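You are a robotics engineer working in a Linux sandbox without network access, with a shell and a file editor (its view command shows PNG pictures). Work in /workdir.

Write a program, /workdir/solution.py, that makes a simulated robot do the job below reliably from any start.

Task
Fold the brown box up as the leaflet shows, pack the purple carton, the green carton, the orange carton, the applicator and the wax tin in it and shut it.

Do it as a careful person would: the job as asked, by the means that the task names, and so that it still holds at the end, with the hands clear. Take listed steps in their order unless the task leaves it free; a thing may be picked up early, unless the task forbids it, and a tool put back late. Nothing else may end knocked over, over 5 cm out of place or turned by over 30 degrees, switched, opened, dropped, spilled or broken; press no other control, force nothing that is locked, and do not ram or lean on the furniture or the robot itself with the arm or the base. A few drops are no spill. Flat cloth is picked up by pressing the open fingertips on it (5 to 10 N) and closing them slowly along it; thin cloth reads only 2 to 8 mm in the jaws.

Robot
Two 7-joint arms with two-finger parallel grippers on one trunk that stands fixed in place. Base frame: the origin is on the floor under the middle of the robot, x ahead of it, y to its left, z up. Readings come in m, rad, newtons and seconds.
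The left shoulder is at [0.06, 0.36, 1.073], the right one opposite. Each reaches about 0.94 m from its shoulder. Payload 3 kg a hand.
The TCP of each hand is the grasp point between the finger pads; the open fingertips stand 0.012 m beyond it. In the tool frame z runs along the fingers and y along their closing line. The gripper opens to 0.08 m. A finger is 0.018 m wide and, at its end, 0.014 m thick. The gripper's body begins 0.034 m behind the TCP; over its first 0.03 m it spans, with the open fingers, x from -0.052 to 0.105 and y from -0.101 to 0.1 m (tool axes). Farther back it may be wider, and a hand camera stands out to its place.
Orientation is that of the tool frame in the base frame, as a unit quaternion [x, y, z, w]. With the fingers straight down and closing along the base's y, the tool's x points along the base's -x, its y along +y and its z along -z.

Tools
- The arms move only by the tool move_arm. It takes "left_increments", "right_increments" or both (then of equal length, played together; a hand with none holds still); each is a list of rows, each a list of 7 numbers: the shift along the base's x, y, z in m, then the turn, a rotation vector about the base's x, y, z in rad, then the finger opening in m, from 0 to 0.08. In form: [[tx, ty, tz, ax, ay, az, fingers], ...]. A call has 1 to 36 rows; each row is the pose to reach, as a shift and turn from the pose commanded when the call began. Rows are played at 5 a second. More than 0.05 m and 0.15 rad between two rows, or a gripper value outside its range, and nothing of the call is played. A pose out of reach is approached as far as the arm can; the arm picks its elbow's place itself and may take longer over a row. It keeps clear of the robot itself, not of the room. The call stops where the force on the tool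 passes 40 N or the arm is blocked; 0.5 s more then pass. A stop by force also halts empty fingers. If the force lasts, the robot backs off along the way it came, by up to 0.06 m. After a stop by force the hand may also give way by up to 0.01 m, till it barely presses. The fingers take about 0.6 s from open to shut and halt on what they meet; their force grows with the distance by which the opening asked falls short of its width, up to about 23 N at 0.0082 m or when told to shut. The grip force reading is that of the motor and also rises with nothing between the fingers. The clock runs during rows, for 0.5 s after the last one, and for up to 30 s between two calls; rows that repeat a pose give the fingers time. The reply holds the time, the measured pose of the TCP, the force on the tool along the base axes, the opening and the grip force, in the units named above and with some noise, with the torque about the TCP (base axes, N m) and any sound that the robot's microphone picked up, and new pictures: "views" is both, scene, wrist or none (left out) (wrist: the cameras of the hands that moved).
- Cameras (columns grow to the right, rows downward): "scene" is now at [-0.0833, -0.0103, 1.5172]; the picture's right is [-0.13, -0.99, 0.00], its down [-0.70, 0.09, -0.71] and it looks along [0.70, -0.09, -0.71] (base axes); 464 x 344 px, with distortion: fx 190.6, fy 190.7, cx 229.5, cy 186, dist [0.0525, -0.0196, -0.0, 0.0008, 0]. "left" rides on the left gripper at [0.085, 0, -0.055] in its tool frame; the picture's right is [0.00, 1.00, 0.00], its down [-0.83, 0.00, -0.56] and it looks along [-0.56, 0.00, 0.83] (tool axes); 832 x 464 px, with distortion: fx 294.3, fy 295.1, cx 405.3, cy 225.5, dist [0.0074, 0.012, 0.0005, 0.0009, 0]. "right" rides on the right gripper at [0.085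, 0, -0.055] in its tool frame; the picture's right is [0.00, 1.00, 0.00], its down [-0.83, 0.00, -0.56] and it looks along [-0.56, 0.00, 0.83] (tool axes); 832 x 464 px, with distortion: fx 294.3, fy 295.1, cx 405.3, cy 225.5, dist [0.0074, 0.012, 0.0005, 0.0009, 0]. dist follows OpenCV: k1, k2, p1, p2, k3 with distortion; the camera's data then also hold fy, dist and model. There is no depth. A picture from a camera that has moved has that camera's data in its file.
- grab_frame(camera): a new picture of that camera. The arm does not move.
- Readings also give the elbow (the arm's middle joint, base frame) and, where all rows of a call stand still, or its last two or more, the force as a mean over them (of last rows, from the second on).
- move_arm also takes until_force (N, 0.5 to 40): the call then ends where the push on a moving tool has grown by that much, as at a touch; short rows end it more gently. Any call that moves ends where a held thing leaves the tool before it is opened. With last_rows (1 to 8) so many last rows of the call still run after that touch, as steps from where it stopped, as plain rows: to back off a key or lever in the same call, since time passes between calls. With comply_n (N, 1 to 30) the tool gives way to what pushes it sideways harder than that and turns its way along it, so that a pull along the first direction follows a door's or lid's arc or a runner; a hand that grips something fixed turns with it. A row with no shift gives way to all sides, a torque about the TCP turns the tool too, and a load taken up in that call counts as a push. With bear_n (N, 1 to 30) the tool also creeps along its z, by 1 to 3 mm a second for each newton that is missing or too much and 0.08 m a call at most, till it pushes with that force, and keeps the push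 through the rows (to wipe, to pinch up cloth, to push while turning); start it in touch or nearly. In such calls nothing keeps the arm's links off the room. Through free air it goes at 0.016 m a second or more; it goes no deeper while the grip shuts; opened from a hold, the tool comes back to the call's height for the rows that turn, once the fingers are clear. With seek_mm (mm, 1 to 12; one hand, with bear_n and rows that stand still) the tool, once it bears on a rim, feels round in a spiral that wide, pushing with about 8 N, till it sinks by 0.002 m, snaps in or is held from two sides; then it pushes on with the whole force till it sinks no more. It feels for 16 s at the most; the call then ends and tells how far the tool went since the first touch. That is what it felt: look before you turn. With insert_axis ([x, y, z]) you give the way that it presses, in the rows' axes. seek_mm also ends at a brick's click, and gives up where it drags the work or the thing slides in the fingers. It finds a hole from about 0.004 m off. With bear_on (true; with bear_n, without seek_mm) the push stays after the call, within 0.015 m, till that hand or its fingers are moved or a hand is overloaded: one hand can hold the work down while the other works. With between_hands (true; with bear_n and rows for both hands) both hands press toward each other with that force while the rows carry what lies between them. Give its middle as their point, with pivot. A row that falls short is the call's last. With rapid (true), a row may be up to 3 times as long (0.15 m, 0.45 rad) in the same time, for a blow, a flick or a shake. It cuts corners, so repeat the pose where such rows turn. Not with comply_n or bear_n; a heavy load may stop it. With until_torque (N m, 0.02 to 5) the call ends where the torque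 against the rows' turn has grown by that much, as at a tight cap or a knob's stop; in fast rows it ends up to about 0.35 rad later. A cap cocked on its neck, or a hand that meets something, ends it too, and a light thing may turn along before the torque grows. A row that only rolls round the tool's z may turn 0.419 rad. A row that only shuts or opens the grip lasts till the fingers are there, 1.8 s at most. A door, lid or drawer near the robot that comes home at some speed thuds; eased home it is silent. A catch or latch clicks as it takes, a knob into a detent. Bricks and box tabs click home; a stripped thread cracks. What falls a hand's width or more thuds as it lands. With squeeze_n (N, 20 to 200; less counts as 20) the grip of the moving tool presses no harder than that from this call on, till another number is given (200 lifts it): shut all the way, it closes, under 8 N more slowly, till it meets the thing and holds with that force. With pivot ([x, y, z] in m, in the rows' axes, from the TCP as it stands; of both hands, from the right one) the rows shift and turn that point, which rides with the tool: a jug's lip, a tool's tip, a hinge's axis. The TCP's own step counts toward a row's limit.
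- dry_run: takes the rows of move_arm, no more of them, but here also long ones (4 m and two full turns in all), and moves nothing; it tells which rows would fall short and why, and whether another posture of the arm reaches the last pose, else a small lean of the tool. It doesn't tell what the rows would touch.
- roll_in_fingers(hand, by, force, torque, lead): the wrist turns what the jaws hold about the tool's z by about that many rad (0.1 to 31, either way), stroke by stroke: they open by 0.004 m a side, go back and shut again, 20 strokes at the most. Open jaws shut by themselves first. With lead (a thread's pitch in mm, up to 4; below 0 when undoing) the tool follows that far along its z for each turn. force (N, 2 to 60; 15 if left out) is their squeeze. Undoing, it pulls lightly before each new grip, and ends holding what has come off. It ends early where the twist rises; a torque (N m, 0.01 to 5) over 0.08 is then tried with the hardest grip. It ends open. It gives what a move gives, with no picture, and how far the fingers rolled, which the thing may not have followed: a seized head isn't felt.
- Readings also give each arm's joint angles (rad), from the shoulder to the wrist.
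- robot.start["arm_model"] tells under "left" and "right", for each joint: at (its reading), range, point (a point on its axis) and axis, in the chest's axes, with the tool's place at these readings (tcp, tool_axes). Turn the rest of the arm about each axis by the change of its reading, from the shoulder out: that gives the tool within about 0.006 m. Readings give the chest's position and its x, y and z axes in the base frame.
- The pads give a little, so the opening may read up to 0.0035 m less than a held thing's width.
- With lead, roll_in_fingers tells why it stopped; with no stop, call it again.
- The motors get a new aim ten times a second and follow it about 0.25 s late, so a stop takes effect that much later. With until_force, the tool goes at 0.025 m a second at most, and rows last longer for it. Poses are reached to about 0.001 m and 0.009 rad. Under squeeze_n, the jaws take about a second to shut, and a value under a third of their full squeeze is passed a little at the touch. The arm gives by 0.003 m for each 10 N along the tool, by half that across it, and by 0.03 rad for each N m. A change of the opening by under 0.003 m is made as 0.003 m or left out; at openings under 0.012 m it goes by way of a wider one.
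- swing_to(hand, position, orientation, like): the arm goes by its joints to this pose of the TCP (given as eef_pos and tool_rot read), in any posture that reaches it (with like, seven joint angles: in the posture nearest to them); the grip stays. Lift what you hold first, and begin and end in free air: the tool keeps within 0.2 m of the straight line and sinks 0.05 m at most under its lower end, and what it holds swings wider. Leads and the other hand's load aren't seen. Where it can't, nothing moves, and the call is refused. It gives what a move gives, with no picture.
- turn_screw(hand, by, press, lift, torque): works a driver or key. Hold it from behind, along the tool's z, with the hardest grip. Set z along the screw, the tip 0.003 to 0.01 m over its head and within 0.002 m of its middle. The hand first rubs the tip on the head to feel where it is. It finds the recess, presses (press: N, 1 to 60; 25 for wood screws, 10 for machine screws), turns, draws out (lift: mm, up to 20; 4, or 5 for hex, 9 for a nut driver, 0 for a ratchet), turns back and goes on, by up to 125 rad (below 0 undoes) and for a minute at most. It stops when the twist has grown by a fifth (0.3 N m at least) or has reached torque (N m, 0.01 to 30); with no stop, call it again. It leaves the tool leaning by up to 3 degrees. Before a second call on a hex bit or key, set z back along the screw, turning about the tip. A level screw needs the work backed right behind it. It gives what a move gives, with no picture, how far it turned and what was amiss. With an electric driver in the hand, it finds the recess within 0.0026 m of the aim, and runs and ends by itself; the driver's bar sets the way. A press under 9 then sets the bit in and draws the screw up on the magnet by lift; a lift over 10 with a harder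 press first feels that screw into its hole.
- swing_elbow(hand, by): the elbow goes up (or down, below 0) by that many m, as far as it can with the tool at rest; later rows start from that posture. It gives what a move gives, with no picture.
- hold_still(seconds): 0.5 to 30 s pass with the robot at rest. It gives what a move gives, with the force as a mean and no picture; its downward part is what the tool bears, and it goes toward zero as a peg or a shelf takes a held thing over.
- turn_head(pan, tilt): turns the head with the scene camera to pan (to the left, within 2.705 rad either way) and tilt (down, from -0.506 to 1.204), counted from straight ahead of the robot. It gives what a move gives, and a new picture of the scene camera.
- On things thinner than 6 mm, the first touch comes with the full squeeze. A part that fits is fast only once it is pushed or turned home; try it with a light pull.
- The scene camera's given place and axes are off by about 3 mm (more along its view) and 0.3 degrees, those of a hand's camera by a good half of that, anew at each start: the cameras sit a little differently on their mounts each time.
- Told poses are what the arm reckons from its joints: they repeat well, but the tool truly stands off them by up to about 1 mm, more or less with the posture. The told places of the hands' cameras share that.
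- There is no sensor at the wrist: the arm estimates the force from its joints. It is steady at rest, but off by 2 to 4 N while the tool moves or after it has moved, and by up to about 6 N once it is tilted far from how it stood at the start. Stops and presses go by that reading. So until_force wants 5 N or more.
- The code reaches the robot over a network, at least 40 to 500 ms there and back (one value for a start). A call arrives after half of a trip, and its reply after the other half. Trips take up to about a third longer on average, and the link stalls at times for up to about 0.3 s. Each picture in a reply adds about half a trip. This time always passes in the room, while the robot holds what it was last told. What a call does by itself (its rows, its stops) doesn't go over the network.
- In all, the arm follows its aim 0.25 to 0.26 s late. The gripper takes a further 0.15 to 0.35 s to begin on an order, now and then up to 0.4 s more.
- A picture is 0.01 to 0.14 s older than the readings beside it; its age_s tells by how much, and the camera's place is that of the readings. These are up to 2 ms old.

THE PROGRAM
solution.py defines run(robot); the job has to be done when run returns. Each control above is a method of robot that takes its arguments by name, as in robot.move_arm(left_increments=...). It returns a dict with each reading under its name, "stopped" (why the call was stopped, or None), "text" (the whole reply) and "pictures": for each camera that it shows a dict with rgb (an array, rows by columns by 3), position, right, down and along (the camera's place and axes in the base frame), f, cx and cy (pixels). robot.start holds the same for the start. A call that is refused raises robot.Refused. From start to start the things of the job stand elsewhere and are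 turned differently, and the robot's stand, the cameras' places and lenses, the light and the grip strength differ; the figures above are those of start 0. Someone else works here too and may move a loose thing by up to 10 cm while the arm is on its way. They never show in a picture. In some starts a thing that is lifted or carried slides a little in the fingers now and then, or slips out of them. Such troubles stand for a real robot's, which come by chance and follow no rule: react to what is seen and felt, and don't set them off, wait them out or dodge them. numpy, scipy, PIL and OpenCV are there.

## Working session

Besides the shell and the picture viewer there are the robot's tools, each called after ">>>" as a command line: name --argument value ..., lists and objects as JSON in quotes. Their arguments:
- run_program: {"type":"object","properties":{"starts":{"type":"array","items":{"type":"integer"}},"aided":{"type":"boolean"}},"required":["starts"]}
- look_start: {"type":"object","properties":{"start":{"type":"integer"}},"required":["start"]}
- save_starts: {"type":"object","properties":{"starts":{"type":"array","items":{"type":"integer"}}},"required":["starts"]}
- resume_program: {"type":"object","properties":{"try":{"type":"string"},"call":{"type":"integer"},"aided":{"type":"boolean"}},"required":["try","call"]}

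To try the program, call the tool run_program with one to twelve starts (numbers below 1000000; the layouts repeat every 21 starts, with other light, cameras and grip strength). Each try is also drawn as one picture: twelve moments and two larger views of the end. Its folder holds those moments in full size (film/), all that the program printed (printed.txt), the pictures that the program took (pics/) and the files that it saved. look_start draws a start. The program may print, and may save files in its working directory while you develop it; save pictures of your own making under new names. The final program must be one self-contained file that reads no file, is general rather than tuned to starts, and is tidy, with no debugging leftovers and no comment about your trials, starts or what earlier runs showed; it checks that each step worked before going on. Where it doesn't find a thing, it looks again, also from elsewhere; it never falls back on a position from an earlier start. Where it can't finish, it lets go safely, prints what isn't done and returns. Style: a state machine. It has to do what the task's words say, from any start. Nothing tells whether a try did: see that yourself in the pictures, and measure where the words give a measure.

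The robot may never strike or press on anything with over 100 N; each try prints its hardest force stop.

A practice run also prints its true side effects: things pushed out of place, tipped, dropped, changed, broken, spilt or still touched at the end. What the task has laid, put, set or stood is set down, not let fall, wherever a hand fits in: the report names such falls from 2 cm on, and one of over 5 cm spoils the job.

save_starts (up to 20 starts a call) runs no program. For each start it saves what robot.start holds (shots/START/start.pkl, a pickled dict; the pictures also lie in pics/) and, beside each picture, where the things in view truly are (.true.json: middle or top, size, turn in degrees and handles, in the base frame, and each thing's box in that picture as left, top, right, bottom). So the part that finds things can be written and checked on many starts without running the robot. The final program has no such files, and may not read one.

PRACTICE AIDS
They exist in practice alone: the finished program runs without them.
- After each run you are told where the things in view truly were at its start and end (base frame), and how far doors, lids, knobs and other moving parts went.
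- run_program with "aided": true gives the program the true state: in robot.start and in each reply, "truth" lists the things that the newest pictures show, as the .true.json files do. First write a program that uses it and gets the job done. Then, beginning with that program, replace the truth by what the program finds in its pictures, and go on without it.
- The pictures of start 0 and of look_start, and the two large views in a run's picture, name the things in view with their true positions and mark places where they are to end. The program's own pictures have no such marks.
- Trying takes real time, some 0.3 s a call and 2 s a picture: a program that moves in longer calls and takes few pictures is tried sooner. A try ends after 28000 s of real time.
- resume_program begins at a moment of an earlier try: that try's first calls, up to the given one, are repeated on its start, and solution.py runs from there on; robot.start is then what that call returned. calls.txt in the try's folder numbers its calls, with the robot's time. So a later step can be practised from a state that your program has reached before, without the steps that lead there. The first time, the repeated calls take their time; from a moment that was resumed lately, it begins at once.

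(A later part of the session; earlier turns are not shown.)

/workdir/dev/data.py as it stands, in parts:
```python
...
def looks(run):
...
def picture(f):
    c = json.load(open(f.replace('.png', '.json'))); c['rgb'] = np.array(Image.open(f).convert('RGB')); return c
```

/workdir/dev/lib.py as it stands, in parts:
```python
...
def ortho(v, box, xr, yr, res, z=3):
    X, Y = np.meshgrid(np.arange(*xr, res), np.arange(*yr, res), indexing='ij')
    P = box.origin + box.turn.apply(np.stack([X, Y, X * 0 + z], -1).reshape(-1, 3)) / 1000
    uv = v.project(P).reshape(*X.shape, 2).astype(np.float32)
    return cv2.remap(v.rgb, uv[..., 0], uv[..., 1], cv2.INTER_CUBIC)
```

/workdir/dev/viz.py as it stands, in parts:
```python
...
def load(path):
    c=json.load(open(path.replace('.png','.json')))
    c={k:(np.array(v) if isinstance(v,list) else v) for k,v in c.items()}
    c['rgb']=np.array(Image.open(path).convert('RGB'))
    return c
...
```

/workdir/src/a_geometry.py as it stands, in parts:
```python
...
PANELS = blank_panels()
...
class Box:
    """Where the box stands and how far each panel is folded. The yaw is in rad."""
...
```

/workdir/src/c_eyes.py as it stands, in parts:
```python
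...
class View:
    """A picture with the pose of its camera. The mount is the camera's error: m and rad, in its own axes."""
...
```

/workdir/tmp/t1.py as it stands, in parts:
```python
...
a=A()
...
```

```bash
cd /workdir; cat src/e_pack.py src/f_job.py src/z_dev.py src/build.sh
```

```text
# ---------------------------------------------------------------------------- the goods

GOODS = {'purple carton': (75, 28, 26), 'green carton': (70, 40, 18), 'orange carton': (80, 26, 20),
         'applicator': (70, 32, 22), 'wax tin': (45, 45, 20)}
PLACES = {'purple carton': (-52, -31), 'green carton': (48, 38), 'orange carton': (-2, -29),
          'applicator': (50, -36), 'wax tin': (-40, 42)}
Good = collections.namedtuple('Good', 'name centre yaw size')
Grasp = collections.namedtuple('Grasp', 'tip turn opening pitch height')


def hand_outline(opening):
    """Points on the underside of a hand, from its fingertips in the tool's axes."""
    points = [(x, y, 47) for x in (-24, 0, 24) for y in np.linspace(-103, 103, 19)]
    points += [(x, y, up) for x, up in ((-52, 57), (70, 62), (108, 62)) for y in (-17, 17)]
    points += [(x, s * (opening / 2 + y), up) for x in (-9, 9) for s in (-1, 1) for y, up in ((0, 0), (14, 0), (26, 32))]
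    return np.array(points) * [0.001, 0.001, -0.001]


def clearance(points, goods):
    """The least height of the points above whatever lies under them."""
    floor = np.full(len(points), TABLE + 0.005)
    for good in goods:
        local = Rot.from_euler('z', -good.yaw, degrees=True).apply(points - good.centre) * 1000
        over = (np.abs(local[:, :2]) < np.array(good.size[:2]) / 2 + 2).all(1)
        floor[over] = np.maximum(floor[over], good.centre[2] + good.size[2] / 2000)
    return (points[:, 2] - floor).min()


def plan_grasp(hand, good, others, most_pitch):
    """The plainest grasp across the good that is in reach and clear of the others, or None."""
    if hand == RIGHT and good.centre[1] > 0.07:
        return None
    tilts = [0] if good.name == 'wax tin' or not most_pitch else range(-15, 16, 3)
    if good.name == 'wax tin':
        yaws = [(yaw, 0) for yaw in range(0, 360, 15)]
    else:
        skews = (0, -15, 15, -30, 30, -40, 40) if most_pitch else (0,)
        yaws = [(good.yaw + end + skew, skew) for end in (0, 180) for skew in skews]
    options = []
    for yaw, skew in yaws:
        twist = abs(wrap(math.radians(yaw + 180) - WRIST_MIDDLE[hand]))
        options += [(pitch + 2 * abs(roll) + height + 0.6 * abs(skew) + 4 * twist, yaw, skew, pitch, roll, height)
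                    for pitch in range(0, most_pitch + 1, 5) for roll in tilts for height in (9, 12) if twist < 2.6]
    foot = good.centre - UP * good.size[2] / 2000
    for _, yaw, skew, pitch, roll, height in sorted(options):
        turn = (Rot.from_euler('ZY', [yaw, -pitch], degrees=True) * tool_turn(-UP, [1, 0, 0])
                * Rot.from_euler('x', roll, degrees=True))
        tip = foot + UP * height / 1000 + turn.apply(UP * 0.004 * sind(pitch))
        opening = good.size[1] / cosd(skew) + 18 * abs(tand(skew)) + 14
        if stretch(hand, tip, turn) < REACH + 0.002 and clearance(tip + turn.apply(hand_outline(opening)), others) > 0.002:
            return Grasp(tip, turn, opening, pitch, tip[2] - foot[2])
    return None


# ---------------------------------------------------------------------------- the job

class State(enum.Enum):
    SURVEY = 'find the blank'
    SIDES = 'fold the sides up'
    EARS = 'fold the ears in'
    INNER = 'raise the inner wall'
    FRONT = 'raise the front wall'
    LOCK = 'lock the front wall with its tabs'
    FLAP = "fold the lid's flap"
    WINGS = "fold the lid's wings"
    BACK = 'raise the back wall'
    PACK = 'pack the goods'
    SHUT = 'shut the lid'
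    DONE = 'done'


class Job:
    """The state machine. Each state's method makes one move and gives the next state."""

    VISITS = {State.SURVEY: 4, State.SIDES: 30, State.EARS: 8, State.INNER: 16, State.FRONT: 6, State.LOCK: 5,
              State.FLAP: 16, State.WINGS: 20, State.BACK: 10, State.PACK: 30, State.SHUT: 5}

    def __init__(self, robot):
        self.arms = Arms(robot)
        self.hands = Hands(self.arms)
        self.eyes = Eyes(self.arms)
        self.box = self.room = None

    def run(self):
        state, visits = State.SURVEY, collections.Counter()
        while state is not State.DONE:
            visits[state] += 1
            if visits[state] > self.VISITS[state]:
                raise GiveUp(f'could not {state.value}')
            try:
                state = getattr(self, state.name.lower())()
            except Setback as setback:
                self.hands.note(f'lost SETBACK {setback}')
                self.hands.retreat()
                self.look(0)
        self.arms.park(LEFT)
        self.arms.park(RIGHT)

    def look(self, focus, **changed):
        self.arms.park(LEFT)
        self.box = self.eyes.look(self.box, focus, changed)

    def fold_of(self, name):
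        return self.box.folds[name]

    # ---- keeping the box where the hands can work on it

    def workplace(self, front, rear):
        """The place by the table's edge with that many mm free towards the tray and the towel."""
        x = self.room.edge + (0.11 if self.room.edge < 0.545 else 0.10)
        tray, towel = (p[np.abs(p[:, 0] - x) < 0.11, 1] for p in (self.room.tray, self.room.towel))
        y = max(-0.19, towel.max(initial=-1) + rear / 1000)
        return Box(x, min(y, tray.min(initial=1) - front / 1000), math.pi, self.box.folds)

    def bring_to(self, goal, focus, inward=25, sideways=20, askew=6):
        """Carries the box to the goal if it has strayed too far. Tells whether it did."""
        off = goal.local(self.box.origin)
        if abs(off[0]) < inward and abs(off[1]) < sideways and abs(math.degrees(wrap(self.box.yaw - goal.yaw))) < askew:
            return False
        self.hands.carry(self.box, goal)
        self.look(focus)
        return True

    def bend_on(self, name, focus, most, stand=60, overfold=None):
        """The next stroke on a panel, chosen by how far it stands up."""
        crease = Crease(self.box, name)
        overhang = crease.point(crease.width, 0)[0] < self.room.edge - 0.02
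        if crease.fold < 3.8 and not overhang:
            self.hands.pry(crease)
        elif crease.fold < stand:
            self.hands.bend(crease, most, overhang)
        else:
            self.hands.overfold(crease, overfold)
        self.look(focus)

    def fold_held(self, move, name, most):
        """One hand holds the sheet down while the other makes the move."""
        hold = HOLDS[name]
        worker = OTHER[hold.hand]
        self.arms.park(worker)
        self.hands.press_sheet(self.box, hold)
        move(worker, self.box, name, most)
        self.arms.park(worker)
        self.hands.stop_pressing(hold.hand)
        self.look(0)

    # ---- the states

    def survey(self):
        self.box, self.room = self.eyes.survey()
        return State.SIDES

    def sides(self):
        if self.fold_of('near side') > 52 and self.bring_to(self.workplace(230, 385), 0):
            return State.SIDES
        for side in SIDES:
            if self.fold_of(side) < 19:
                self.bend_on(side, 0, 66)
            elif self.fold_of(side) < 82:
                self.fold_held(self.hands.push_side, side, 147)
            else:
                continue
            return State.SIDES
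        return State.EARS

    def ears(self):
        for ear in BACK_EARS + FRONT_EARS:
            least, most = (40, 105) if ear in BACK_EARS else (72, 138)
            if self.fold_of(ear) < least:
                self.bring_to(self.workplace(230, 385), 0, 12, 12, 4)
                self.fold_held(self.hands.sweep_ear, ear, most)
                return State.EARS
        return State.INNER

    def inner(self):
        if Crease(self.box, 'ridge').fold >= 50:
            return State.FRONT
        if not self.bring_to(self.workplace(230, 385), -70):
            self.bend_on('ridge', -70, 130)
        return State.INNER

    def front(self):
        if self.fold_of('front') > 20:
            return State.LOCK
        self.bring_to(self.workplace(200, 385), -70, 12, 12, 4)
        self.hands.press_back_ears(self.box)
        self.hands.pull_front(self.box)
        self.hands.stop_pressing(RIGHT)
        self.look(-70)
        return State.FRONT

    def lock(self):
        clicked = self.hands.roll_front(self.box)
        self.look(-70)
        if not clicked or self.fold_of('front') < 80:
            return State.LOCK
        self.hands.press_ridge(self.box)
        self.look(150)
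        return State.FLAP

    def flap(self):
        if self.fold_of('flap') >= 92:
            return State.WINGS
        if not self.bring_to(self.workplace(130, 425), 220):
            self.bend_on('flap', 220, 140, overfold=178)
        return State.FLAP

    def wings(self):
        for wing in WINGS:
            if self.fold_of(wing) < 40:
                if not self.bring_to(self.workplace(130, 400), 220):
                    self.bend_on(wing, 220, 95)
                return State.WINGS
        return State.BACK

    def back(self):
        if self.fold_of('back') > 26:
            return State.PACK
        self.bring_to(self.workplace(215, 350), 150, 12, 12, 4)
        self.arms.park(RIGHT)
        self.hands.grip_near_side(self.box, -30, 18)
        lacking = [ear for ear in BACK_EARS if self.fold_of(ear) < 76]
        for ear in lacking:
            self.hands.tuck_ear(self.box, ear)
        if not lacking and self.fold_of('back') < 10:
            self.hands.lift_lid(self.box)
        elif not lacking:
            self.hands.raise_back(self.box)
        self.hands.release_near_side()
        self.look(150)
        return State.BACK

    def pack(self):
        goods = self.find_goods()
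        loose = [good for good in goods if np.abs(self.box.local(good.centre)[:2]).max() > 90]
        if not loose:
            return State.SHUT
        for good in loose:
            others = [other for other in goods if other is not good]
            for hand, most_pitch in ((RIGHT, 0), (LEFT, 45)):
                grasp = plan_grasp(hand, good, others, most_pitch)
                if grasp:
                    self.move_good(hand, good, grasp)
                    return State.PACK
        raise GiveUp('no good can be reached')

    def move_good(self, hand, good, grasp):
        arms, box, along = self.arms, self.box, grasp.turn.apply(UP)
        arms.park(OTHER[hand])
        arms.travel(hand, grasp.tip - along * 0.06, grasp.turn, grasp.opening)
        again = self.see_good(hand, good)
        if np.linalg.norm(again.centre - good.centre) > 0.004:
            return
        arms.must(hand, (grasp.tip, grasp.turn), step=0.008)
        arms.set_jaws(hand, 0)
        arms.move(hand, (grasp.tip - along * 0.03, grasp.turn), step=0.01, laden=True)
        self.hands.note(f'picked {good.name} {hand} {grasp.pitch} gap {arms.gap(hand):.1f}')
        if hand == RIGHT:
            tip, turn, room = box.point(*PLACES[good.name], CARD), tool_turn(-UP, box.way(0, 1, 0)), 6
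        else:
            camera = box.way(0, 1 if grasp.pitch > 10 else -1, 0)
            tip, turn, room = box.point(20, -170, 0), tool_turn(box.way(0, sind(grasp.pitch), -cosd(grasp.pitch)), camera), 12
        tip = tip + UP * grasp.height
        if not arms.move(hand, *arms.route(hand, tip + UP * 0.065, turn, 0, 0.82), laden=True):
            self.hands.note('lost')
            return
        self.see_good(hand, good)
        arms.move(hand, (tip + UP * 0.006, turn), step=0.015, laden=True)
        arms.move(hand, (tip - UP * 0.0005, turn), step=0.0015, laden=True)
        self.hands.note(f'put gap {arms.gap(hand):.1f} F {arms.force(hand).round()}')
        arms.must(hand, *[(tip, turn, good.size[1] + room)] * 3, (tip - turn.apply(UP * 0.03), turn), (tip + UP * 0.11, turn), step=0.03)

    def shut(self):
        self.look(100)
        self.hands.shut_lid(self.box)
        self.look(0)
        return State.DONE


def run(robot):
    Job(robot).run()


# ============================================================================ DEV SHIM
import json, traceback, time
np.set_printoptions(precision=3, suppress=True, linewidth=160)
TRUE_NAME = {'near side': 'right side', 'far side': 'left side', 'near front ear': 'right front ear', 'near back ear': 'right back ear',
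             'far front ear': 'left front ear', 'far back ear': 'left back ear', 'front': 'front wall', 'ridge': 'wall top', 'inner': 'inner wall',
             'back': 'back wall', 'lid': 'lid', 'flap': 'lid flap', 'near wing': 'right lid wing', 'far wing': 'left lid wing'}
SHORT = dict(zip(TRUE_NAME, 'RS LS RFE RBE LFE LBE FW WT IW BW LID FL RW LW'.split()))
class Dev:
    things = {}; fresh = {}; pics = []; folds = dict.fromkeys(HINGED, 0.0); shown = dict(folds); t = 0; job = None; room = None
def log(*a):
    with open('log.txt', 'a') as f: print(f'{Dev.t:5.0f}', *a, file=f)
def take(rep):
    Dev.t = rep.get('time_s', Dev.t)
    for t in rep.get('truth', []) or []:
        old = Dev.things.get(t['name'])
        if old and t['name'] in list(GOODS) + ['blue goods tray'] and np.linalg.norm(np.subtract(old['centre'], t['centre'])) > 0.003:
            log('   moved', t['name'], old['centre'], '->', t['centre'], t['yaw'], t['tilt'])
        Dev.things[t['name']] = Dev.fresh[t['name']] = t
    for n, tn in TRUE_NAME.items():
        if 'brown box ' + tn in Dev.things: Dev.folds[n] = Dev.things['brown box ' + tn]['now']
def true_box():
    b = Dev.things['brown box']; box = Box(*b['centre'][:2], math.radians(b['yaw']), Dev.folds)
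    P, Q = [[0, 0]], [b['centre'][:2]]
    F = panel_frames(Dev.folds)
    for n, tn in TRUE_NAME.items():
        t = Dev.fresh.get('brown box ' + tn)
        if t and n in MIDDLE:
            R, s = F[n]; P.append((R[0] @ [*MIDDLE[n], 1.5] + s[0])[:2] / 1000); Q.append(t['centre'][:2])
    if len(P) > 3 and 'brown box' in Dev.fresh:
        P, Q = np.array(P), np.array(Q); p, q = P - P.mean(0), Q - Q.mean(0)
        yaw = math.atan2((p[:, 0] * q[:, 1] - p[:, 1] * q[:, 0]).sum(), (p * q).sum())
        o = Q.mean(0) - Rot.from_euler('z', yaw).as_matrix()[:2, :2] @ P.mean(0)
        box = Box(*o, yaw, Dev.folds)
    return box
MIDDLE = {'near side': (128, 0), 'far side': (-128, 0), 'front': (0, -118), 'back': (0, 118), 'lid': (0, 230.75), 'ridge': (0, -148), 'flap': (0, 339.5)}
def describe(box):
    ch = ' '.join(f'{SHORT[n]}={v:.0f}' for n, v in box.folds.items() if abs(v - Dev.shown[n]) > 1.5)
    Dev.shown.update({n: v for n, v in box.folds.items() if abs(v - Dev.shown[n]) > 1.5})
    return f'({box.origin[0]:.3f},{box.origin[1]:.3f},{math.degrees(wrap(box.yaw - math.pi)):+.1f}) {ch}'
def record(kind, **more):
    with open('looks.jsonl', 'a') as f:
        f.write(json.dumps({'kind': kind, 't': Dev.t, 'pics': Dev.pics, 'things': Dev.fresh, 'folds': Dev.folds, **more}) + '\n')
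    Dev.pics = []
def dump(box): return box and [*box.origin[:2], box.yaw, box.folds]
class Spy:
    def __init__(self, robot): self.r = robot; self.start = robot.start; self.Refused = robot.Refused; self.calls = 0
    def __getattr__(self, name):
        def call(**kw):
            rep = getattr(self.r, name)(**kw); self.calls += 1
            if name != 'grab_frame' and not Dev.pics: Dev.fresh = {}
            take(rep)
            if name == 'grab_frame': Dev.pics.append([kw['camera'], [float(v) for v in rep['pictures'][kw['camera']]['position']]])
            if rep['stopped'] and 'as was asked' not in rep['stopped']: log('   STOP', rep['stopped'][:75])
            for l in rep['text'].split('\n'):
                if any(w in l.lower() for w in ('sound', 'click', 'heard', 'thud')): log('   SOUND', l[:120])
            return rep
        return call
_arrived = Arms.arrived
def arrived(self, hand):
    ok = _arrived(self, hand)
    if not ok:
        (tip, turn), (aim, aim_turn) = self.pose(hand), self.aim[hand]
        log('   short', hand, aim, f'by {np.linalg.norm(tip - aim):.3f} {(turn * aim_turn.inv()).magnitude():.2f} stretch {stretch(hand, aim, aim_turn):.3f} F', self.force(hand).round(), [f.name for f in traceback.extract_stack()[-7:-2]][:4], self.reply[hand + '_joint angles'])
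    return ok
Arms.arrived = arrived
def traced(name):
    f = getattr(Hands, name)
    def g(self, *a, **k):
        log(name, *[x for x in a if isinstance(x, (str, int, float))], *[f'fold {x.fold:.0f} w {x.width}' for x in a if isinstance(x, Crease)], f'call {self.arms.robot.calls}')
        r = f(self, *a, **k)
        if r is not None: log('   ->', r)
        return r
    setattr(Hands, name, g)
for _n in 'pry bend overfold push_side carry sweep_ear tuck_ear pull_front roll_front press_ridge lift_lid raise_back shut_lid'.split(): traced(_n)
_step_off = Hands.step_off
def step_off(self, crease):
    A = self.arms; f = A.force(RIGHT); roll = self.roll_of(crease); g = A.gap(RIGHT)
    log(f'   end roll {roll:.1f} inset {-(crease.local(A.tip(RIGHT))[0] - (g / 2 + 9) * cosd(roll)):.1f} gap {g:.1f} grip {A.grip(RIGHT):.0f} F {f @ crease.outward:.0f},{f[2]:.0f}')
    _step_off(self, crease)
Hands.step_off = step_off
_level = Hands.level
def level(self, crease, gap, table, force):
    ok = _level(self, crease, gap, table, force)
    log(f'   level table {table:.2f} roll {self.roll_of(crease):.2f} high {self.height_of(crease, gap / 2) - table:.2f} F {self.arms.force(RIGHT)[2]:.0f} e {(crease.point(crease.width, 0)[0] - Dev.job.room.edge) * 1000:.0f}')
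    return ok
Hands.level = level
def note(self, tag):
    if tag.startswith(('picked', 'put', 'lost')): return log('  ', tag)
    take(self.arms.robot.r.grab_frame(camera='scene'))
    log('  ', tag, describe(true_box()), Dev.things['brown box']['tilt'], self.arms.force(RIGHT).round(), self.arms.force(LEFT).round())
Hands.note = note
def find_box(self, views, prior):
    box = true_box(); record('box', prior=dump(prior), true=dump(box)); log('   box', describe(box))
    return box
Eyes.find_box = find_box
def true_good(name):
    t = Dev.things[name]
    return Good(name, np.array(t['centre']), t['yaw'], GOODS[name])
def find_goods(self):
    self.arms.park(LEFT); self.box = self.eyes.look(self.box, -60, {})
    if any(abs(self.box.local(true_good(n).centre)[:2]).max() > 200 for n in GOODS):
        self.arms.park(RIGHT)
        c = self.room.tray.mean(0)
        self.eyes.view_from(LEFT, np.array([c[0] - 0.13, c[1], TABLE + 0.26]), np.array([1.0, 0, 0]), 30)
        record('goods')
    return [true_good(n) for n in GOODS]
Job.find_goods = find_goods
def see_good(self, hand, good):
    self.arms.picture(hand); record('good', name=good.name)
    return true_good(good.name)
Job.see_good = see_good
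_measure = Eyes.measure_room
def measure_room(self, views):
    room = _measure(self, views)
    log(f'room edge {room.edge:.3f} tray {room.tray.min(0)} {room.tray.max(0)} towel {room.towel.min(0)} {room.towel.max(0)}')
    return room
Eyes.measure_room = measure_room
def run(robot):
    take(robot.start); job = Dev.job = Job(Spy(robot))
    try: job.run(); print('DONE')
    except Exception as e:
        log(traceback.format_exc()[-900:]); print('FAILED', repr(e)[:200])
def restore(run, t):
    """the last box seen before time t in an earlier run"""
    for l in open(f'/workdir/runs/{run}/looks.jsonl'):
        d = json.loads(l)
        if d['t'] <= t and d['kind'] == 'box': last = d
    Dev.folds.update(last['true'][3]); Dev.things.update(last['things'])
    return Box(*last['true'])
#!/bin/bash
cd /workdir; if [ "$1" = final ]; then cat src/[a-f]_*.py > solution.py; else cat src/[a-f]_*.py src/z_dev.py $2 > solution.py; fi
python3 -c "import solution"
```

```bash
cd /workdir; cat keep/c_eyes_old.py; cat dev/lib.py dev/data.py dev/show.py tmp/v3.py; cat dev/mock.py | head -80
```

```text
# ---------------------------------------------------------------------------- seeing

class View:
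    """A picture with the pose of its camera."""

    def __init__(self, picture):
        self.rgb = picture['rgb']
        self.position = np.array(picture['position'], float)
        self.axes = np.array([picture['right'], picture['down'], picture['along']], float)
        self.lens = np.array([[picture['f'], 0, picture['cx']], [0, picture.get('fy', picture['f']), picture['cy']], [0, 0, 1]])
        self.rgb = cv2.undistort(self.rgb, self.lens, np.array(picture.get('dist', np.zeros(5)), float))

    def project(self, points):
        seen = (points - self.position) @ (self.lens @ self.axes).T
        return seen[..., :2] / np.maximum(seen[..., 2:], 1e-3)

    def from_above(self, xs, ys, z=TABLE):
        """The picture redrawn on a level plane: rows along x, columns along y."""
        grid = np.stack(np.broadcast_arrays(xs[:, None], ys[None, :], z), -1)
        pixels = self.project(grid).astype(np.float32)
        return cv2.remap(self.rgb, pixels[..., 0], pixels[..., 1], cv2.INTER_LINEAR)


Room = collections.namedtuple('Room', 'edge tray towel')


def largest_patch(mask, opening=3):
    mask = cv2.morphologyEx(mask.astype(np.uint8), cv2.MORPH_OPEN, np.ones((opening, opening)))
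    count, labels, stats, _ = cv2.connectedComponentsWithStats(mask)
    return labels == 1 + np.argmax(stats[1:, cv2.CC_STAT_AREA]) if count > 1 else mask > 0


class Eyes:
    SLANT = 22      # a looking camera's tilt from the vertical

    def __init__(self, arms):
        self.arms = arms

    def view_from(self, hand, position, heading, slant=SLANT):
        """Takes the hand's camera to a position, looking down and towards the heading."""
        turn = tool_turn(heading * sind(slant - 34) - UP * cosd(slant - 34), -heading)
        tip = position + turn.apply([-0.085, 0, 0.055 + TIP])
        while stretch(hand, tip, turn) > REACH - 0.015:
            tip += unit((SHOULDER[hand] - tip) * [1, 1, 0]) * 0.005
        self.arms.travel(hand, tip, turn, 80, height=tip[2])
        return View(self.arms.picture(hand))

    def view_box(self, box, focus, side):
        top = max((np.array([(*p, 0) for p in PANELS[name].outline]) @ turn[2]).max() + shift[2]
                  for name, (turn, shift) in box.frames().items())
        position = box.point(80 * side[0], focus + 80 * side[1], 0)
        position[2] = max(TABLE + 0.25, top + 0.14)
        return self.view_from(RIGHT, position, -box.way(*side, 0))

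    def measure_room(self, views):
        """The table's near edge and the points that the tray and the towel cover."""
        xs, ys = np.arange(0.44, 1.0, 0.002), np.arange(-0.95, 0.5, 0.002)
        grid = np.stack(np.meshgrid(xs, ys, indexing='ij'), -1)
        blue = teal = np.zeros(grid.shape[:2], bool)
        edges = []
        for view in views:
            plan = view.from_above(xs, ys)
            hue, saturation, value = cv2.split(cv2.cvtColor(plan, cv2.COLOR_RGB2HSV))
            vivid = (saturation > 80) & (value > 40)
            blue = blue | largest_patch(vivid & (hue > 102) & (hue < 122))
            teal = teal | largest_patch(vivid & (hue > 75) & (hue < 98))
            wood = (saturation > 50) & (value > 70) & (hue > 8) & (hue < 28)
            wood = cv2.morphologyEx(wood.astype(np.uint8), cv2.MORPH_OPEN, np.ones((7, 7)))
            first = wood.argmax(0)
            rim = (first > 2) & (value[first - 3, np.arange(len(ys))] > 0) & (xs[first] < view.position[0])
            edges += list(xs[first[rim]])
        if len(edges) < 50:
            raise Setback("the table's edge is not in sight")
        counts = np.convolve(np.histogram(edges, xs - 0.001)[0], np.ones(3), 'same')
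        return Room(xs[np.argmax(counts)], grid[blue], grid[teal])

    def survey(self):
        ahead = np.array([1.0, 0, 0])
        views = [self.view_from(RIGHT, np.array([0.6, -0.25, TABLE + 0.33]), ahead)]
        box = self.find_box(views, None)
        close = [self.view_box(box, focus, side) for focus, side in ((60, (1, 0)), (-20, (0, 1)), (60, (-1, 0)))]
        views.append(self.view_from(RIGHT, np.array([0.6, box.origin[1] - 0.33, TABLE + 0.3]), ahead))
        self.arms.park(RIGHT)
        front = box.point(0, -150, 0)
        views.append(self.view_from(LEFT, np.array([0.6, front[1] + 0.08, TABLE + 0.3]), ahead, 30))
        close += [views[-1], self.view_from(LEFT, front + [0, 0.14, 0.25], np.array([0, -1.0, 0]), 38)]
        self.arms.park(LEFT)
        return self.find_box(close, box), self.measure_room(views)

    def look(self, box, focus, changed):
        views = [self.view_box(box, focus, side) for side in ((0, 1), (1, 0))]
        return self.find_box(views, box)
import os, sys
sys.path.insert(0, '/workdir/dev')
exec(''.join(open(f'/workdir/src/{f}').read() for f in sorted(os.listdir('/workdir/src')) if f[0] in 'abcdef' and f.endswith('.py')))
import data, time
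from PIL import Image
np.set_printoptions(precision=2, suppress=True, linewidth=170)
def ortho(v, box, xr, yr, res, z=3):
    X, Y = np.meshgrid(np.arange(*xr, res), np.arange(*yr, res), indexing='ij')
    P = box.origin + box.turn.apply(np.stack([X, Y, X * 0 + z], -1).reshape(-1, 3)) / 1000
    uv = v.project(P).reshape(*X.shape, 2).astype(np.float32)
    return cv2.remap(v.rgb, uv[..., 0], uv[..., 1], cv2.INTER_CUBIC)
"""looks of earlier runs with their pictures"""
import json, glob, numpy as np
from PIL import Image
def looks(run):
    d = glob.glob(f'/workdir/runs/{run}*')[0]
    meta = [(f, json.load(open(f))) for f in sorted(glob.glob(d + '/pics/*.json')) if 'true' not in f]
    out, k = [], 0
    for l in open(d + '/looks.jsonl'):
        L = json.loads(l); L['files'] = []
        for cam, pos in L['pics']:
            while not (cam in meta[k][0].split('/')[-1] and np.abs(np.subtract(meta[k][1]['position'], pos)).max() < 2e-4): k += 1
            L['files'].append(meta[k][0].replace('.json', '.png')); k += 1
        out.append(L)
    return out
def picture(f):
    c = json.load(open(f.replace('.png', '.json'))); c['rgb'] = np.array(Image.open(f).convert('RGB')); return c
import sys; sys.path.insert(0,'/workdir/dev'); import data
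from PIL import Image
L=data.looks(sys.argv[1]); fs=[f for i in sys.argv[2:] for f in L[int(i)]['files']]
M=Image.new('RGB',(832*2,400*((len(fs)+1)//2)))
for i,f in enumerate(fs): M.paste(Image.open(f).crop((0,0,832,400)),(i%2*832,i//2*400))
M.save('/workdir/tmp/a.png')
exec(open('/workdir/dev/lib.py').read())
import pickle; out={}
for run in ('071_start0','071_start5'):
    L=data.looks(run); tb=Box(*L[1]['true'])
    V=[View(data.picture(f)) for f in L[0]['files']]
    t=time.time(); f=BoxFit(V,Box(.70,-.2,math.pi)); f.search(PANELS,.16,30); print(run,'global',time.time()-t,tb.local(f.box.origin),math.degrees(wrap(f.box.yaw-tb.yaw)),f.quality(PANELS))
    V=[View(data.picture(f)) for f in L[1]['files'] if 'right' in f]
    f=BoxFit(V,f.box); t=time.time(); m=f.calibrate(np.zeros(6)); print('cal',time.time()-t,m*1000,tb.local(f.box.origin),math.degrees(wrap(f.box.yaw-tb.yaw)),f.quality(PANELS))
    out[run]=(m,f.pose())
pickle.dump(out,open('/workdir/tmp/cal.pkl','wb'))
"""kinematic dry run of every move: python errors, row limits, reach"""
import sys,pickle,math,numpy as np,importlib.util
from scipy.spatial.transform import Rotation as Rot
src=''.join(open(f'/workdir/src/{f}').read() for f in sorted(__import__('os').listdir('/workdir/src')) if f[0] in 'abcde' and f.endswith('.py'))
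S=type(sys)('S'); exec(src,S.__dict__)
class Mock:
    Refused=KeyError
    def __init__(s):
        s.start=pickle.load(open('/workdir/shots/5/start.pkl','rb')); s.st=dict(s.start); s.worst={}; s.rows=0
    def move_arm(s,views,**kw):
        for h in ('left','right'):
            rows=kw.get(h+'_increments')
            if rows is None: continue
            p0=np.array(s.st[h+'_eef_pos']); R0=Rot.from_quat(s.st[h+'_tool_rot']); pp,Rp=p0,R0
            assert len(rows)<=36
            for r in rows:
                p=p0+r[:3]; R=Rot.from_rotvec(r[3:6])*R0
                assert np.linalg.norm(p-pp)<=.05 and (R*Rp.inv()).magnitude()<=.15 and 0<=r[6]<=.08,(r,np.linalg.norm(p-pp))
                pp,Rp=p,R; s.worst[h]=max(s.worst.get(h,0),S.stretch(h,p+R.apply([0,0,.012]),R))
            s.rows+=len(rows)
            s.st=dict(s.st); s.st[h+'_eef_pos']=p; s.st[h+'_tool_rot']=R.as_quat(); s.st[h+'_opening']=r[6]; s.st[h+'_force']=[0,0,18.]
        return s.st
    def hold_still(s,seconds): return s.st
    def grab_frame(s,camera): return s.start
for x,y in ((.63,-.19),(.63,-.31),(.668,-.30),(.63,-.15)):
    m=Mock(); A=S.Arms(m); H=S.Hands(A); E=S.Eyes(A); out=[]
    def B(**f):
        b=S.Box(x,y,math.pi); b.folds.update({k.replace('_',' '):v for k,v in f.items()}); return b
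    def t(n,f,*a):
        m.worst={}; f(*a); w={h[0]:round(v,3) for h,v in m.worst.items() if v>.705}
        if w: out.append(f'{n} {w}')
    up=dict(near_side=88,far_side=88)
    for f in (-70,0,220): t(f'look{f}',lambda:[E.view_box(B(),f,s) for s in ((0,1),(1,0),(-1,0))])
    for n in ('near side','far side','ridge','flap','far wing'):
        t('pry '+n,H.pry,S.Crease(B(),n))
        for s in (8,29): t('bend '+n,H.bend,S.Crease(B(**{n:s}),n),134)
        t('over '+n,H.overfold,S.Crease(B(**{n:72}),n),172)
    t('carry',H.carry,B(**up),B(**up))
    [t('hold'+k,H.press_sheet,B(),v) for k,v in S.HOLDS.items()]; t('pn',H.push_side,'left',B(near_side=28),'near side',162); t('pf',H.push_side,'right',B(far_side=28),'far side',162)
    for e in ('near back ear','far back ear','far front ear'): t(e,H.sweep_ear,'right',B(**up),e,150)
    t('rfe',H.sweep_ear,'left',B(**up),'near front ear',150)
    t('palm',H.press_back_ears,B()); t('pull',H.pull_front,B(ridge=68)); t('roll',H.roll_front,B(ridge=60,front=40)); t('ridge',H.press_ridge,B())
    t('grip',H.grip_near_side,B(),-30,18); t('tuck',H.tuck_ear,B(far_back_ear=55),'far back ear'); t('lift',H.lift_lid,B(flap=97)); t('raise',H.raise_back,B(back=16))
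    t('shut',H.shut_lid,B(back=33))
    print(x,y,m.rows,out)
```

```bash
cd /workdir; sed -n 150,205p src/d_hands.py; grep -v "^  File\|^    [a-z]\|level\|end roll\|moved" runs/071_start0/log.txt | cut -c1-150
```

```text
        self.stroke(crease, *plan_overfold(crease, most), force=18)

    def stroke(self, crease, inset, roll, rows, force):
        arms = self.arms
        tip, turn = crease.stance(inset - 4, roll, 80, 4.8)
        arms.must(RIGHT, *arms.route(RIGHT, tip - turn.apply(UP * 0.035), turn, 80), (tip - turn.apply(UP * 0.006), turn))
        arms.move(RIGHT, (tip, turn), crease.stance(inset + 1.5, roll, 80, 4.8), step=0.002)
        going = self.press_down(crease, roll, 80, self.height_of(crease, -49), force, 0)
        for _ in range(2):
            lack = force - arms.force(RIGHT)[2]
            if going and abs(lack) >= 3:
                going = arms.nudge(RIGHT, [-UP * 0.0004 * lack * s for s in (0.33, 0.67, 1)])
        start = crease.stance(0, roll, 80)
        while rows and going:
            poses = [(*crease.stance(0, r, gap), asked) for r, gap, asked in rows[:36]]
            going = arms.rows(RIGHT, arms.increments(start, poses))
            start, rows = poses[-1], rows[36:]
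        self.step_off(crease)

    def step_off(self, crease):
        """Takes the weight off the inner finger, opens outward and withdraws."""
        arms = self.arms
        rise = min(0.011, 0.003 + 0.0004 * max(arms.force(RIGHT)[2], 0))
        free = arms.tip(RIGHT)[2] + 0.003
        for _ in range(3):
            if arms.nudge(RIGHT, [UP * rise / 2, UP * rise]) or arms.tip(RIGHT)[2] > free:
                break
        tip, turn = arms.pose(RIGHT)
        across, gap = turn.apply([0, 1, 0]), arms.gap(RIGHT)
        across *= np.sign(across @ crease.outward)
        path = [(tip + across * (g - gap) / 2000, turn, g) for g in np.linspace(gap, 80, 2 + int((80 - gap) / 10))[1:]]
        back = path[-1][0] - turn.apply(UP * 0.03)
        away = [(back, turn, 80), (back + UP * 0.05, crease.turn(0))]
        if not arms.move(RIGHT, *path, *away):
            arms.must(RIGHT, path[-1], *away)

    def carry(self, box, goal):
        """Slides the box to the goal by its near side wall."""
        arms, fold = self.arms, box.folds['near side']

        def grip_at(place, radius):
            crease = Crease(place, 'near side')
            return crease.point(radius * cosd(fold), 1.5 + radius * sind(fold)), crease.turn(fold - 90)

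        arms.travel(RIGHT, *grip_at(box, 75), 30)
        arms.must(RIGHT, grip_at(box, 33), step=0.015)
        arms.set_jaws(RIGHT, 0)
        arms.move(RIGHT, grip_at(goal, 33), step=0.012)
        arms.set_jaws(RIGHT, 30)
        arms.must(RIGHT, grip_at(goal, 80), step=0.02)

    # ---- one hand keeps the box still

    def press_sheet(self, box, hold):
        """Presses the flat sheet on the table with both fingertips, and keeps pressing."""
        arms, force, hand, camera = self.arms, 18, hold.hand, box.way(*hold.camera, 0)
    2    box (0.702,-0.223,-4.1) 
   36    box (0.702,-0.223,-4.1) 
   36 room edge 0.516 tray [0.584 0.02 ] [0.928 0.258] towel [ 0.588 -0.898] [ 0.798 -0.676]
   36 pry fold 0 w 53 call 17
   68    box (0.707,-0.223,-4.5) RS=6
   68 bend 66 fold 6 w 53 call 30
   97    box (0.712,-0.223,-4.8) RS=25
  110 push_side left near side 147 call 45
  146    box (0.713,-0.223,-5.4) RS=83 RFE=-4 RBE=-4
  146 carry call 55
  165    box (0.626,-0.190,+0.1) 
  165 pry fold 0 w 53 call 65
  198    box (0.619,-0.190,+1.2) LS=4
  198 bend 66 fold 4 w 53 call 80
  228    box (0.611,-0.191,+1.5) LS=27
  243 push_side right far side 147 call 96
  284    box (0.611,-0.191,+1.3) LS=82
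  284 carry call 107
  302    box (0.626,-0.190,+0.2) 
  316 sweep_ear right near back ear 105 call 122
  354    box (0.626,-0.189,+0.3) RBE=54
  369 sweep_ear right far back ear 105 call 138
  406    box (0.625,-0.189,+0.3) LS=80 LBE=60
  421 sweep_ear right far front ear 138 call 154
  458    box (0.625,-0.189,+0.5) LFE=82
  468 sweep_ear left near front ear 138 call 169
  500    box (0.625,-0.189,+0.5) RS=81 RFE=80
  500 pry fold 0 w 58.5 call 179
  533    box (0.624,-0.195,+0.8) WT=7
  533 bend 130 fold 6 w 58.5 call 193
  562    box (0.624,-0.198,+1.0) WT=20
  562 bend 130 fold 19 w 58.5 call 204
  588    box (0.623,-0.202,+1.4) WT=30
  588 bend 130 fold 30 w 58.5 call 215
  614    box (0.623,-0.233,+1.4) WT=69
  614 carry call 225
  634    box (0.627,-0.190,+0.1) 
  643 pull_front call 238
  671    box (0.627,-0.189,+0.5) FW=32 WT=54 RS=83 RBE=48 LS=82 LBE=49
  679 roll_front call 252
  692    STOP stopped in row 36 (left hand): the held thing left the tool; the commanded 
  694    STOP stopped in row 4 (left hand): the held thing left the tool; the commanded p
  718    SOUND heard: click, click
  736    box (0.627,-0.189,+0.6) FW=90 WT=82 IW=97 RS=89 RFE=90 RBE=43 LS=89 LFE=90
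  736 press_ridge call 280
  745    -> 55.3002399889605
  753    box (0.627,-0.189,+0.7) WT=89 IW=90
  753 pry fold 1 w 45 call 287
  766    STOP stopped in row 1 (right hand): the force on the tool passed its limit at 40
  778    box (0.627,-0.183,+0.6) 
  778 pry fold 0 w 45 call 299
  812    box (0.628,-0.177,+0.4) FL=7
  812 bend 140 fold 7 w 45 call 315
  841    box (0.626,-0.171,+0.3) FL=34
  841 bend 140 fold 34 w 45 call 326
  851    STOP stopped in row 9 (right hand): the force on the tool passed its limit at 40
  863    box (0.626,-0.147,+0.5) 
  863 carry call 336
  882    box (0.626,-0.190,+0.2) 
  882 bend 140 fold 35 w 45 call 346
  906    box (0.626,-0.167,-0.2) FL=73
  906 carry call 356
  924    box (0.626,-0.190,-0.1) 
  924 overfold 178 fold 73 w 45 call 366
  949    box (0.625,-0.224,-0.3) FL=97
  949 carry call 376
  968    box (0.626,-0.191,-0.1) 
  968 bend 95 fold 0 w 45 call 386
  995    box (0.638,-0.184,+5.0) RW=49
  995 pry fold 0 w 45 call 398
 1033    box (0.635,-0.185,+4.4) LW=4
 1033 pry fold 4 w 45 call 414
 1066    box (0.629,-0.184,+3.9) LW=18
 1066 bend 95 fold 18 w 45 call 429
 1089    box (0.620,-0.183,+1.4) 
 1089 bend 95 fold 19 w 45 call 439
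 1113    box (0.611,-0.180,-0.4) LW=21
 1113 bend 95 fold 21 w 45 call 450
 1138    box (0.596,-0.175,-3.2) LW=32
 1138 carry call 461
 1157    box (0.626,-0.191,-0.3) 
 1157 bend 95 fold 32 w 45 call 471
 1181    box (0.615,-0.185,-5.2) LW=57
 1181 carry call 482
 1199    box (0.626,-0.190,-0.2) 
 1212 tuck_ear near back ear call 497
 1228 tuck_ear far back ear call 501
 1256    box (0.627,-0.190,-0.1) RBE=87 LBE=85
 1269 lift_lid call 516
 1300    box (0.628,-0.189,+0.2) BW=16
 1312 raise_back call 533
 1337    box (0.629,-0.189,+0.3) BW=30
 1346    box (0.629,-0.188,+0.3) 
 1368    picked purple carton left 35 gap 27.8
 1382    put gap 27.8 F [ 0.  1. -0.]
 1401    box (0.629,-0.188,+0.3) 
 1425    picked purple carton right 0 gap 27.5
 1431    put gap 27.5 F [-0.  1.  3.]
 1441    box (0.629,-0.188,+0.3) 
 1460    picked green carton left 0 gap 39.7
 1466    put gap 39.7 F [ 2. -1.  1.]
 1481    box (0.629,-0.188,+0.4) 
 1504    picked green carton right 0 gap 39.4
 1510    put gap 39.4 F [-1.  0.  6.]
 1520    box (0.629,-0.188,+0.4) 
 1539    picked orange carton left 0 gap 24.8
 1545    put gap 24.8 F [ 2. -1.  0.]
 1559    box (0.629,-0.188,+0.4) 
 1582    picked orange carton right 0 gap 24.8
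 1588    put gap 24.8 F [-0.  1.  4.]
 1597    box (0.629,-0.188,+0.3) 
 1617    picked applicator left 0 gap 22.1
 1623    put gap 22.1 F [ 1. -0.  3.]
 1637    box (0.629,-0.188,+0.4) 
 1660    picked applicator right 0 gap 22.1
 1666    put gap 22.1 F [-0.  0.  3.]
 1675    box (0.629,-0.188,+0.3) 
 1694    picked wax tin left 0 gap 43.7
 1700    put gap 43.7 F [ 2. -0.  2.]
 1715    box (0.629,-0.188,+0.4) 
 1725    picked wax tin right 0 gap 44.3
 1731    put gap 44.3 F [0. 1. 3.]
 1740    box (0.629,-0.188,+0.4) 
 1749    box (0.629,-0.189,+0.4) 
 1749 shut_lid call 728
 1776    ready (0.629,-0.118,+0.5) LID=37 RBE=90 LBE=90 0 [0. 1. 4.] [ 1. -1.  1.]
 1779    squeezed (0.625,-0.123,+3.7) LID=34 RW=98 LW=94 0 [7. 0. 3.] [-4. -1. -0.]
 1783    down (0.627,-0.139,+5.2) LID=64 RW=99 0 [ 5.  0. 10.] [-2.  1. -0.]
 1785    let go (0.631,-0.139,+5.3) RW=88 LW=87 0 [0. 1. 2.] [ 2.  1. -1.]
 1791    home (0.632,-0.151,+5.4) LID=89 0 [-1.  2.  6.] [ 2.  1. -1.]
 1810    box (0.636,-0.186,+5.4) BW=90
```

```bash
cd /workdir; python3 dev/show.py 071_start0 1; python3 - <<'E'
import sys; sys.path.insert(0,'/workdir/dev'); import data
for r in ('071_start0','071_start5'):
    L=data.looks(r); print(r,len(L),[(i,l['kind'],len(l['files'])) for i,l in enumerate(L) if l['kind']!='box' or len(l['files'])!=2])
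E
```

```text
071_start0 85 [(0, 'box', 1), (1, 'box', 6), (44, 'goods', 1), (45, 'good', 1), (46, 'good', 1), (48, 'goods', 1), (49, 'good', 1), (50, 'good', 1), (52, 'goods', 1), (53, 'good', 1), (54, 'good', 1), (56, 'goods', 1), (57, 'good', 1), (58, 'good', 1), (60, 'goods', 1), (61, 'good', 1), (62, 'good', 1), (64, 'goods', 1), (65, 'good', 1), (66, 'good', 1), (68, 'goods', 1), (69, 'good', 1), (70, 'good', 1), (72, 'goods', 1), (73, 'good', 1), (74, 'good', 1), (76, 'goods', 1), (77, 'good', 1), (78, 'good', 1), (80, 'good', 1), (81, 'good', 1)]
071_start5 87 [(0, 'box', 1), (1, 'box', 6), (50, 'goods', 1), (51, 'good', 1), (52, 'good', 1), (54, 'goods', 1), (55, 'good', 1), (56, 'good', 1), (58, 'goods', 1), (59, 'good', 1), (60, 'good', 1), (62, 'goods', 1), (63, 'good', 1), (64, 'good', 1), (66, 'goods', 1), (67, 'good', 1), (68, 'good', 1), (70, 'goods', 1), (71, 'good', 1), (72, 'good', 1), (74, 'goods', 1), (75, 'good', 1), (76, 'good', 1), (78, 'good', 1), (79, 'good', 1)]
```

View /workdir/tmp/a.png

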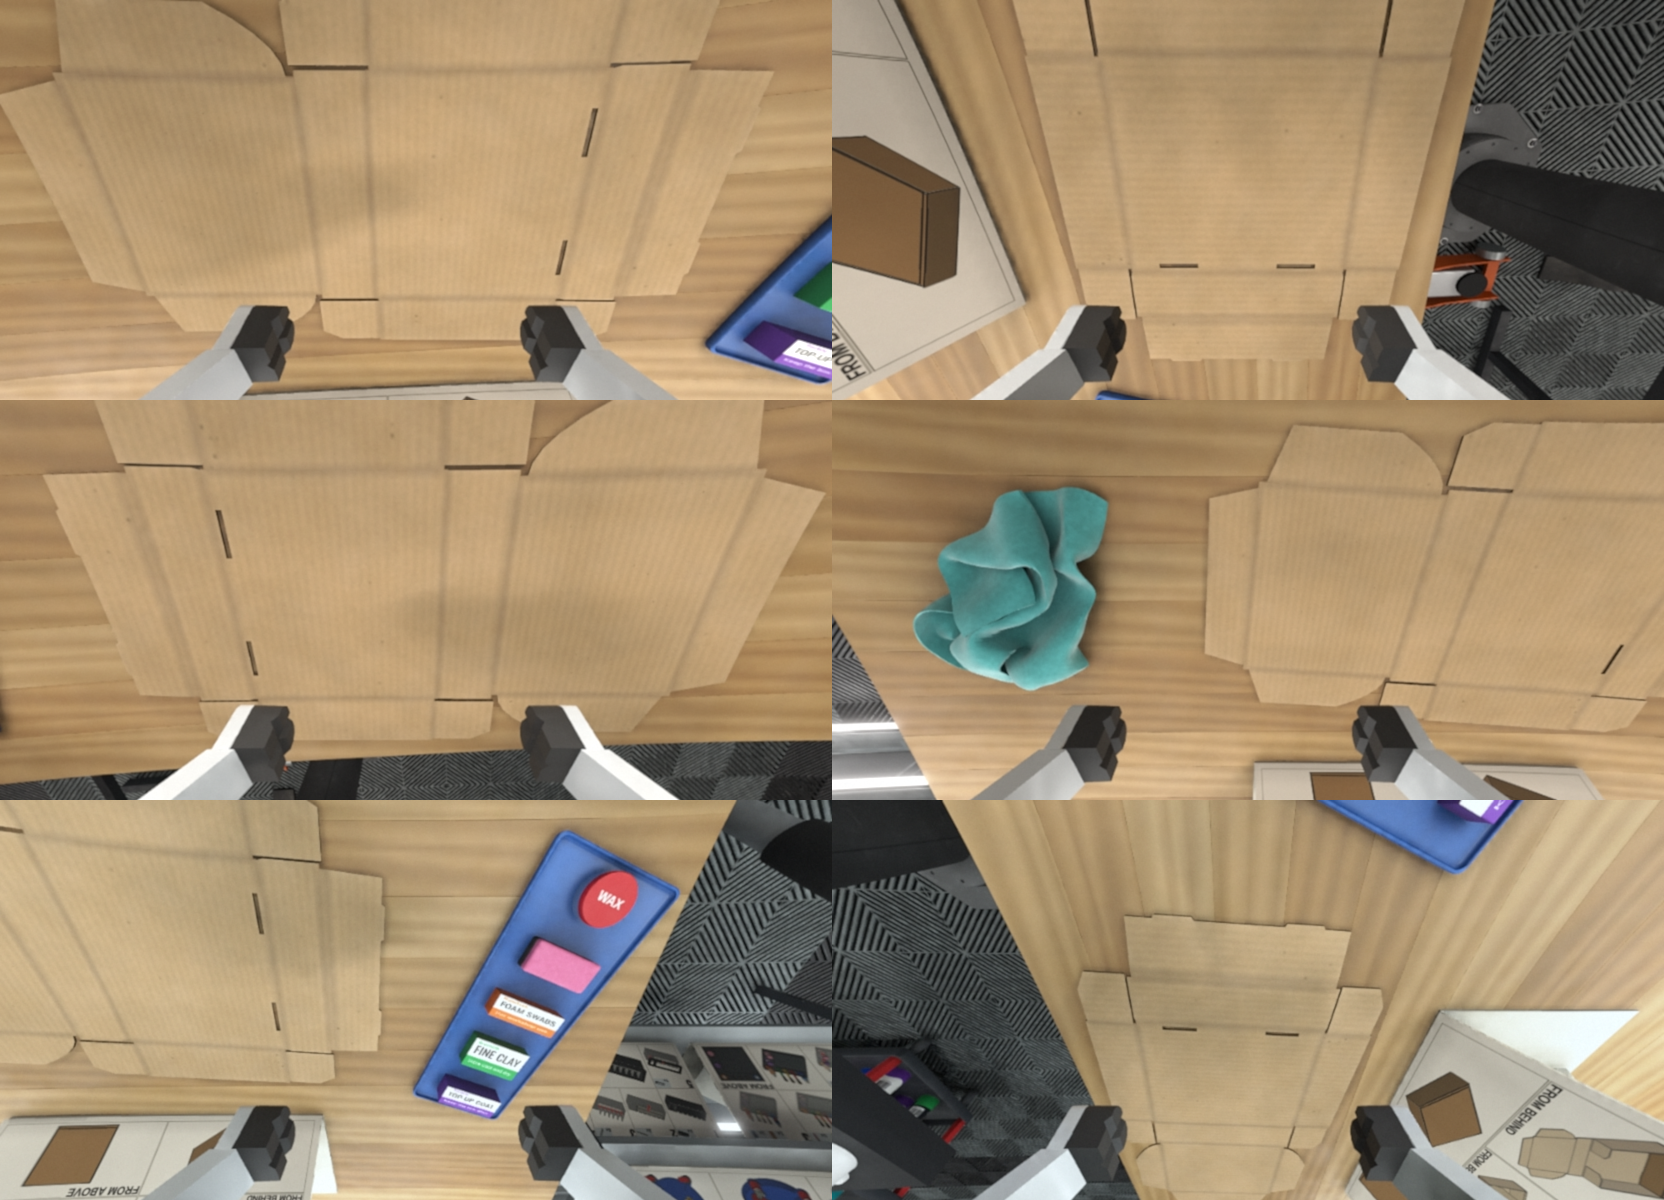

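```bash
cd /workdir; cat > tmp/v4.py <<'E'
exec(open('/workdir/dev/lib.py').read())
import pickle; cal=pickle.load(open('/workdir/tmp/cal.pkl','rb'))
run='071_start0'; m,pose=cal[run]; L=data.looks(run); box=Box(*pose)
V=[View(data.picture(f),m) for f in L[1]['files'] if 'right' in f]
res=0.4; xr=(60,170); yr=(-220,375)
ims=[]
for v,sx in ((V[0],1),(V[2],-1),(V[3],1)):
    xr=(60,170) if sx>0 else (-170,-60)
    im=ortho(v,box,xr,yr,res).copy()
    im=np.clip((im.astype(float)-im[im.sum(2)>100].mean(0))*2.5+140,0,255).astype(np.uint8)
    for p in PANELS.values():
        for (x,y) in p.outline:
            cv2.circle(im,(int(round((y-yr[0])/res)),int(round((x-xr[0])/res))),2,(255,0,0),-1)
    ims.append(im)
Image.fromarray(np.vstack(ims)).save('/workdir/tmp/a.png')
E
python3 tmp/v4.py
```

```text
(no output)
```

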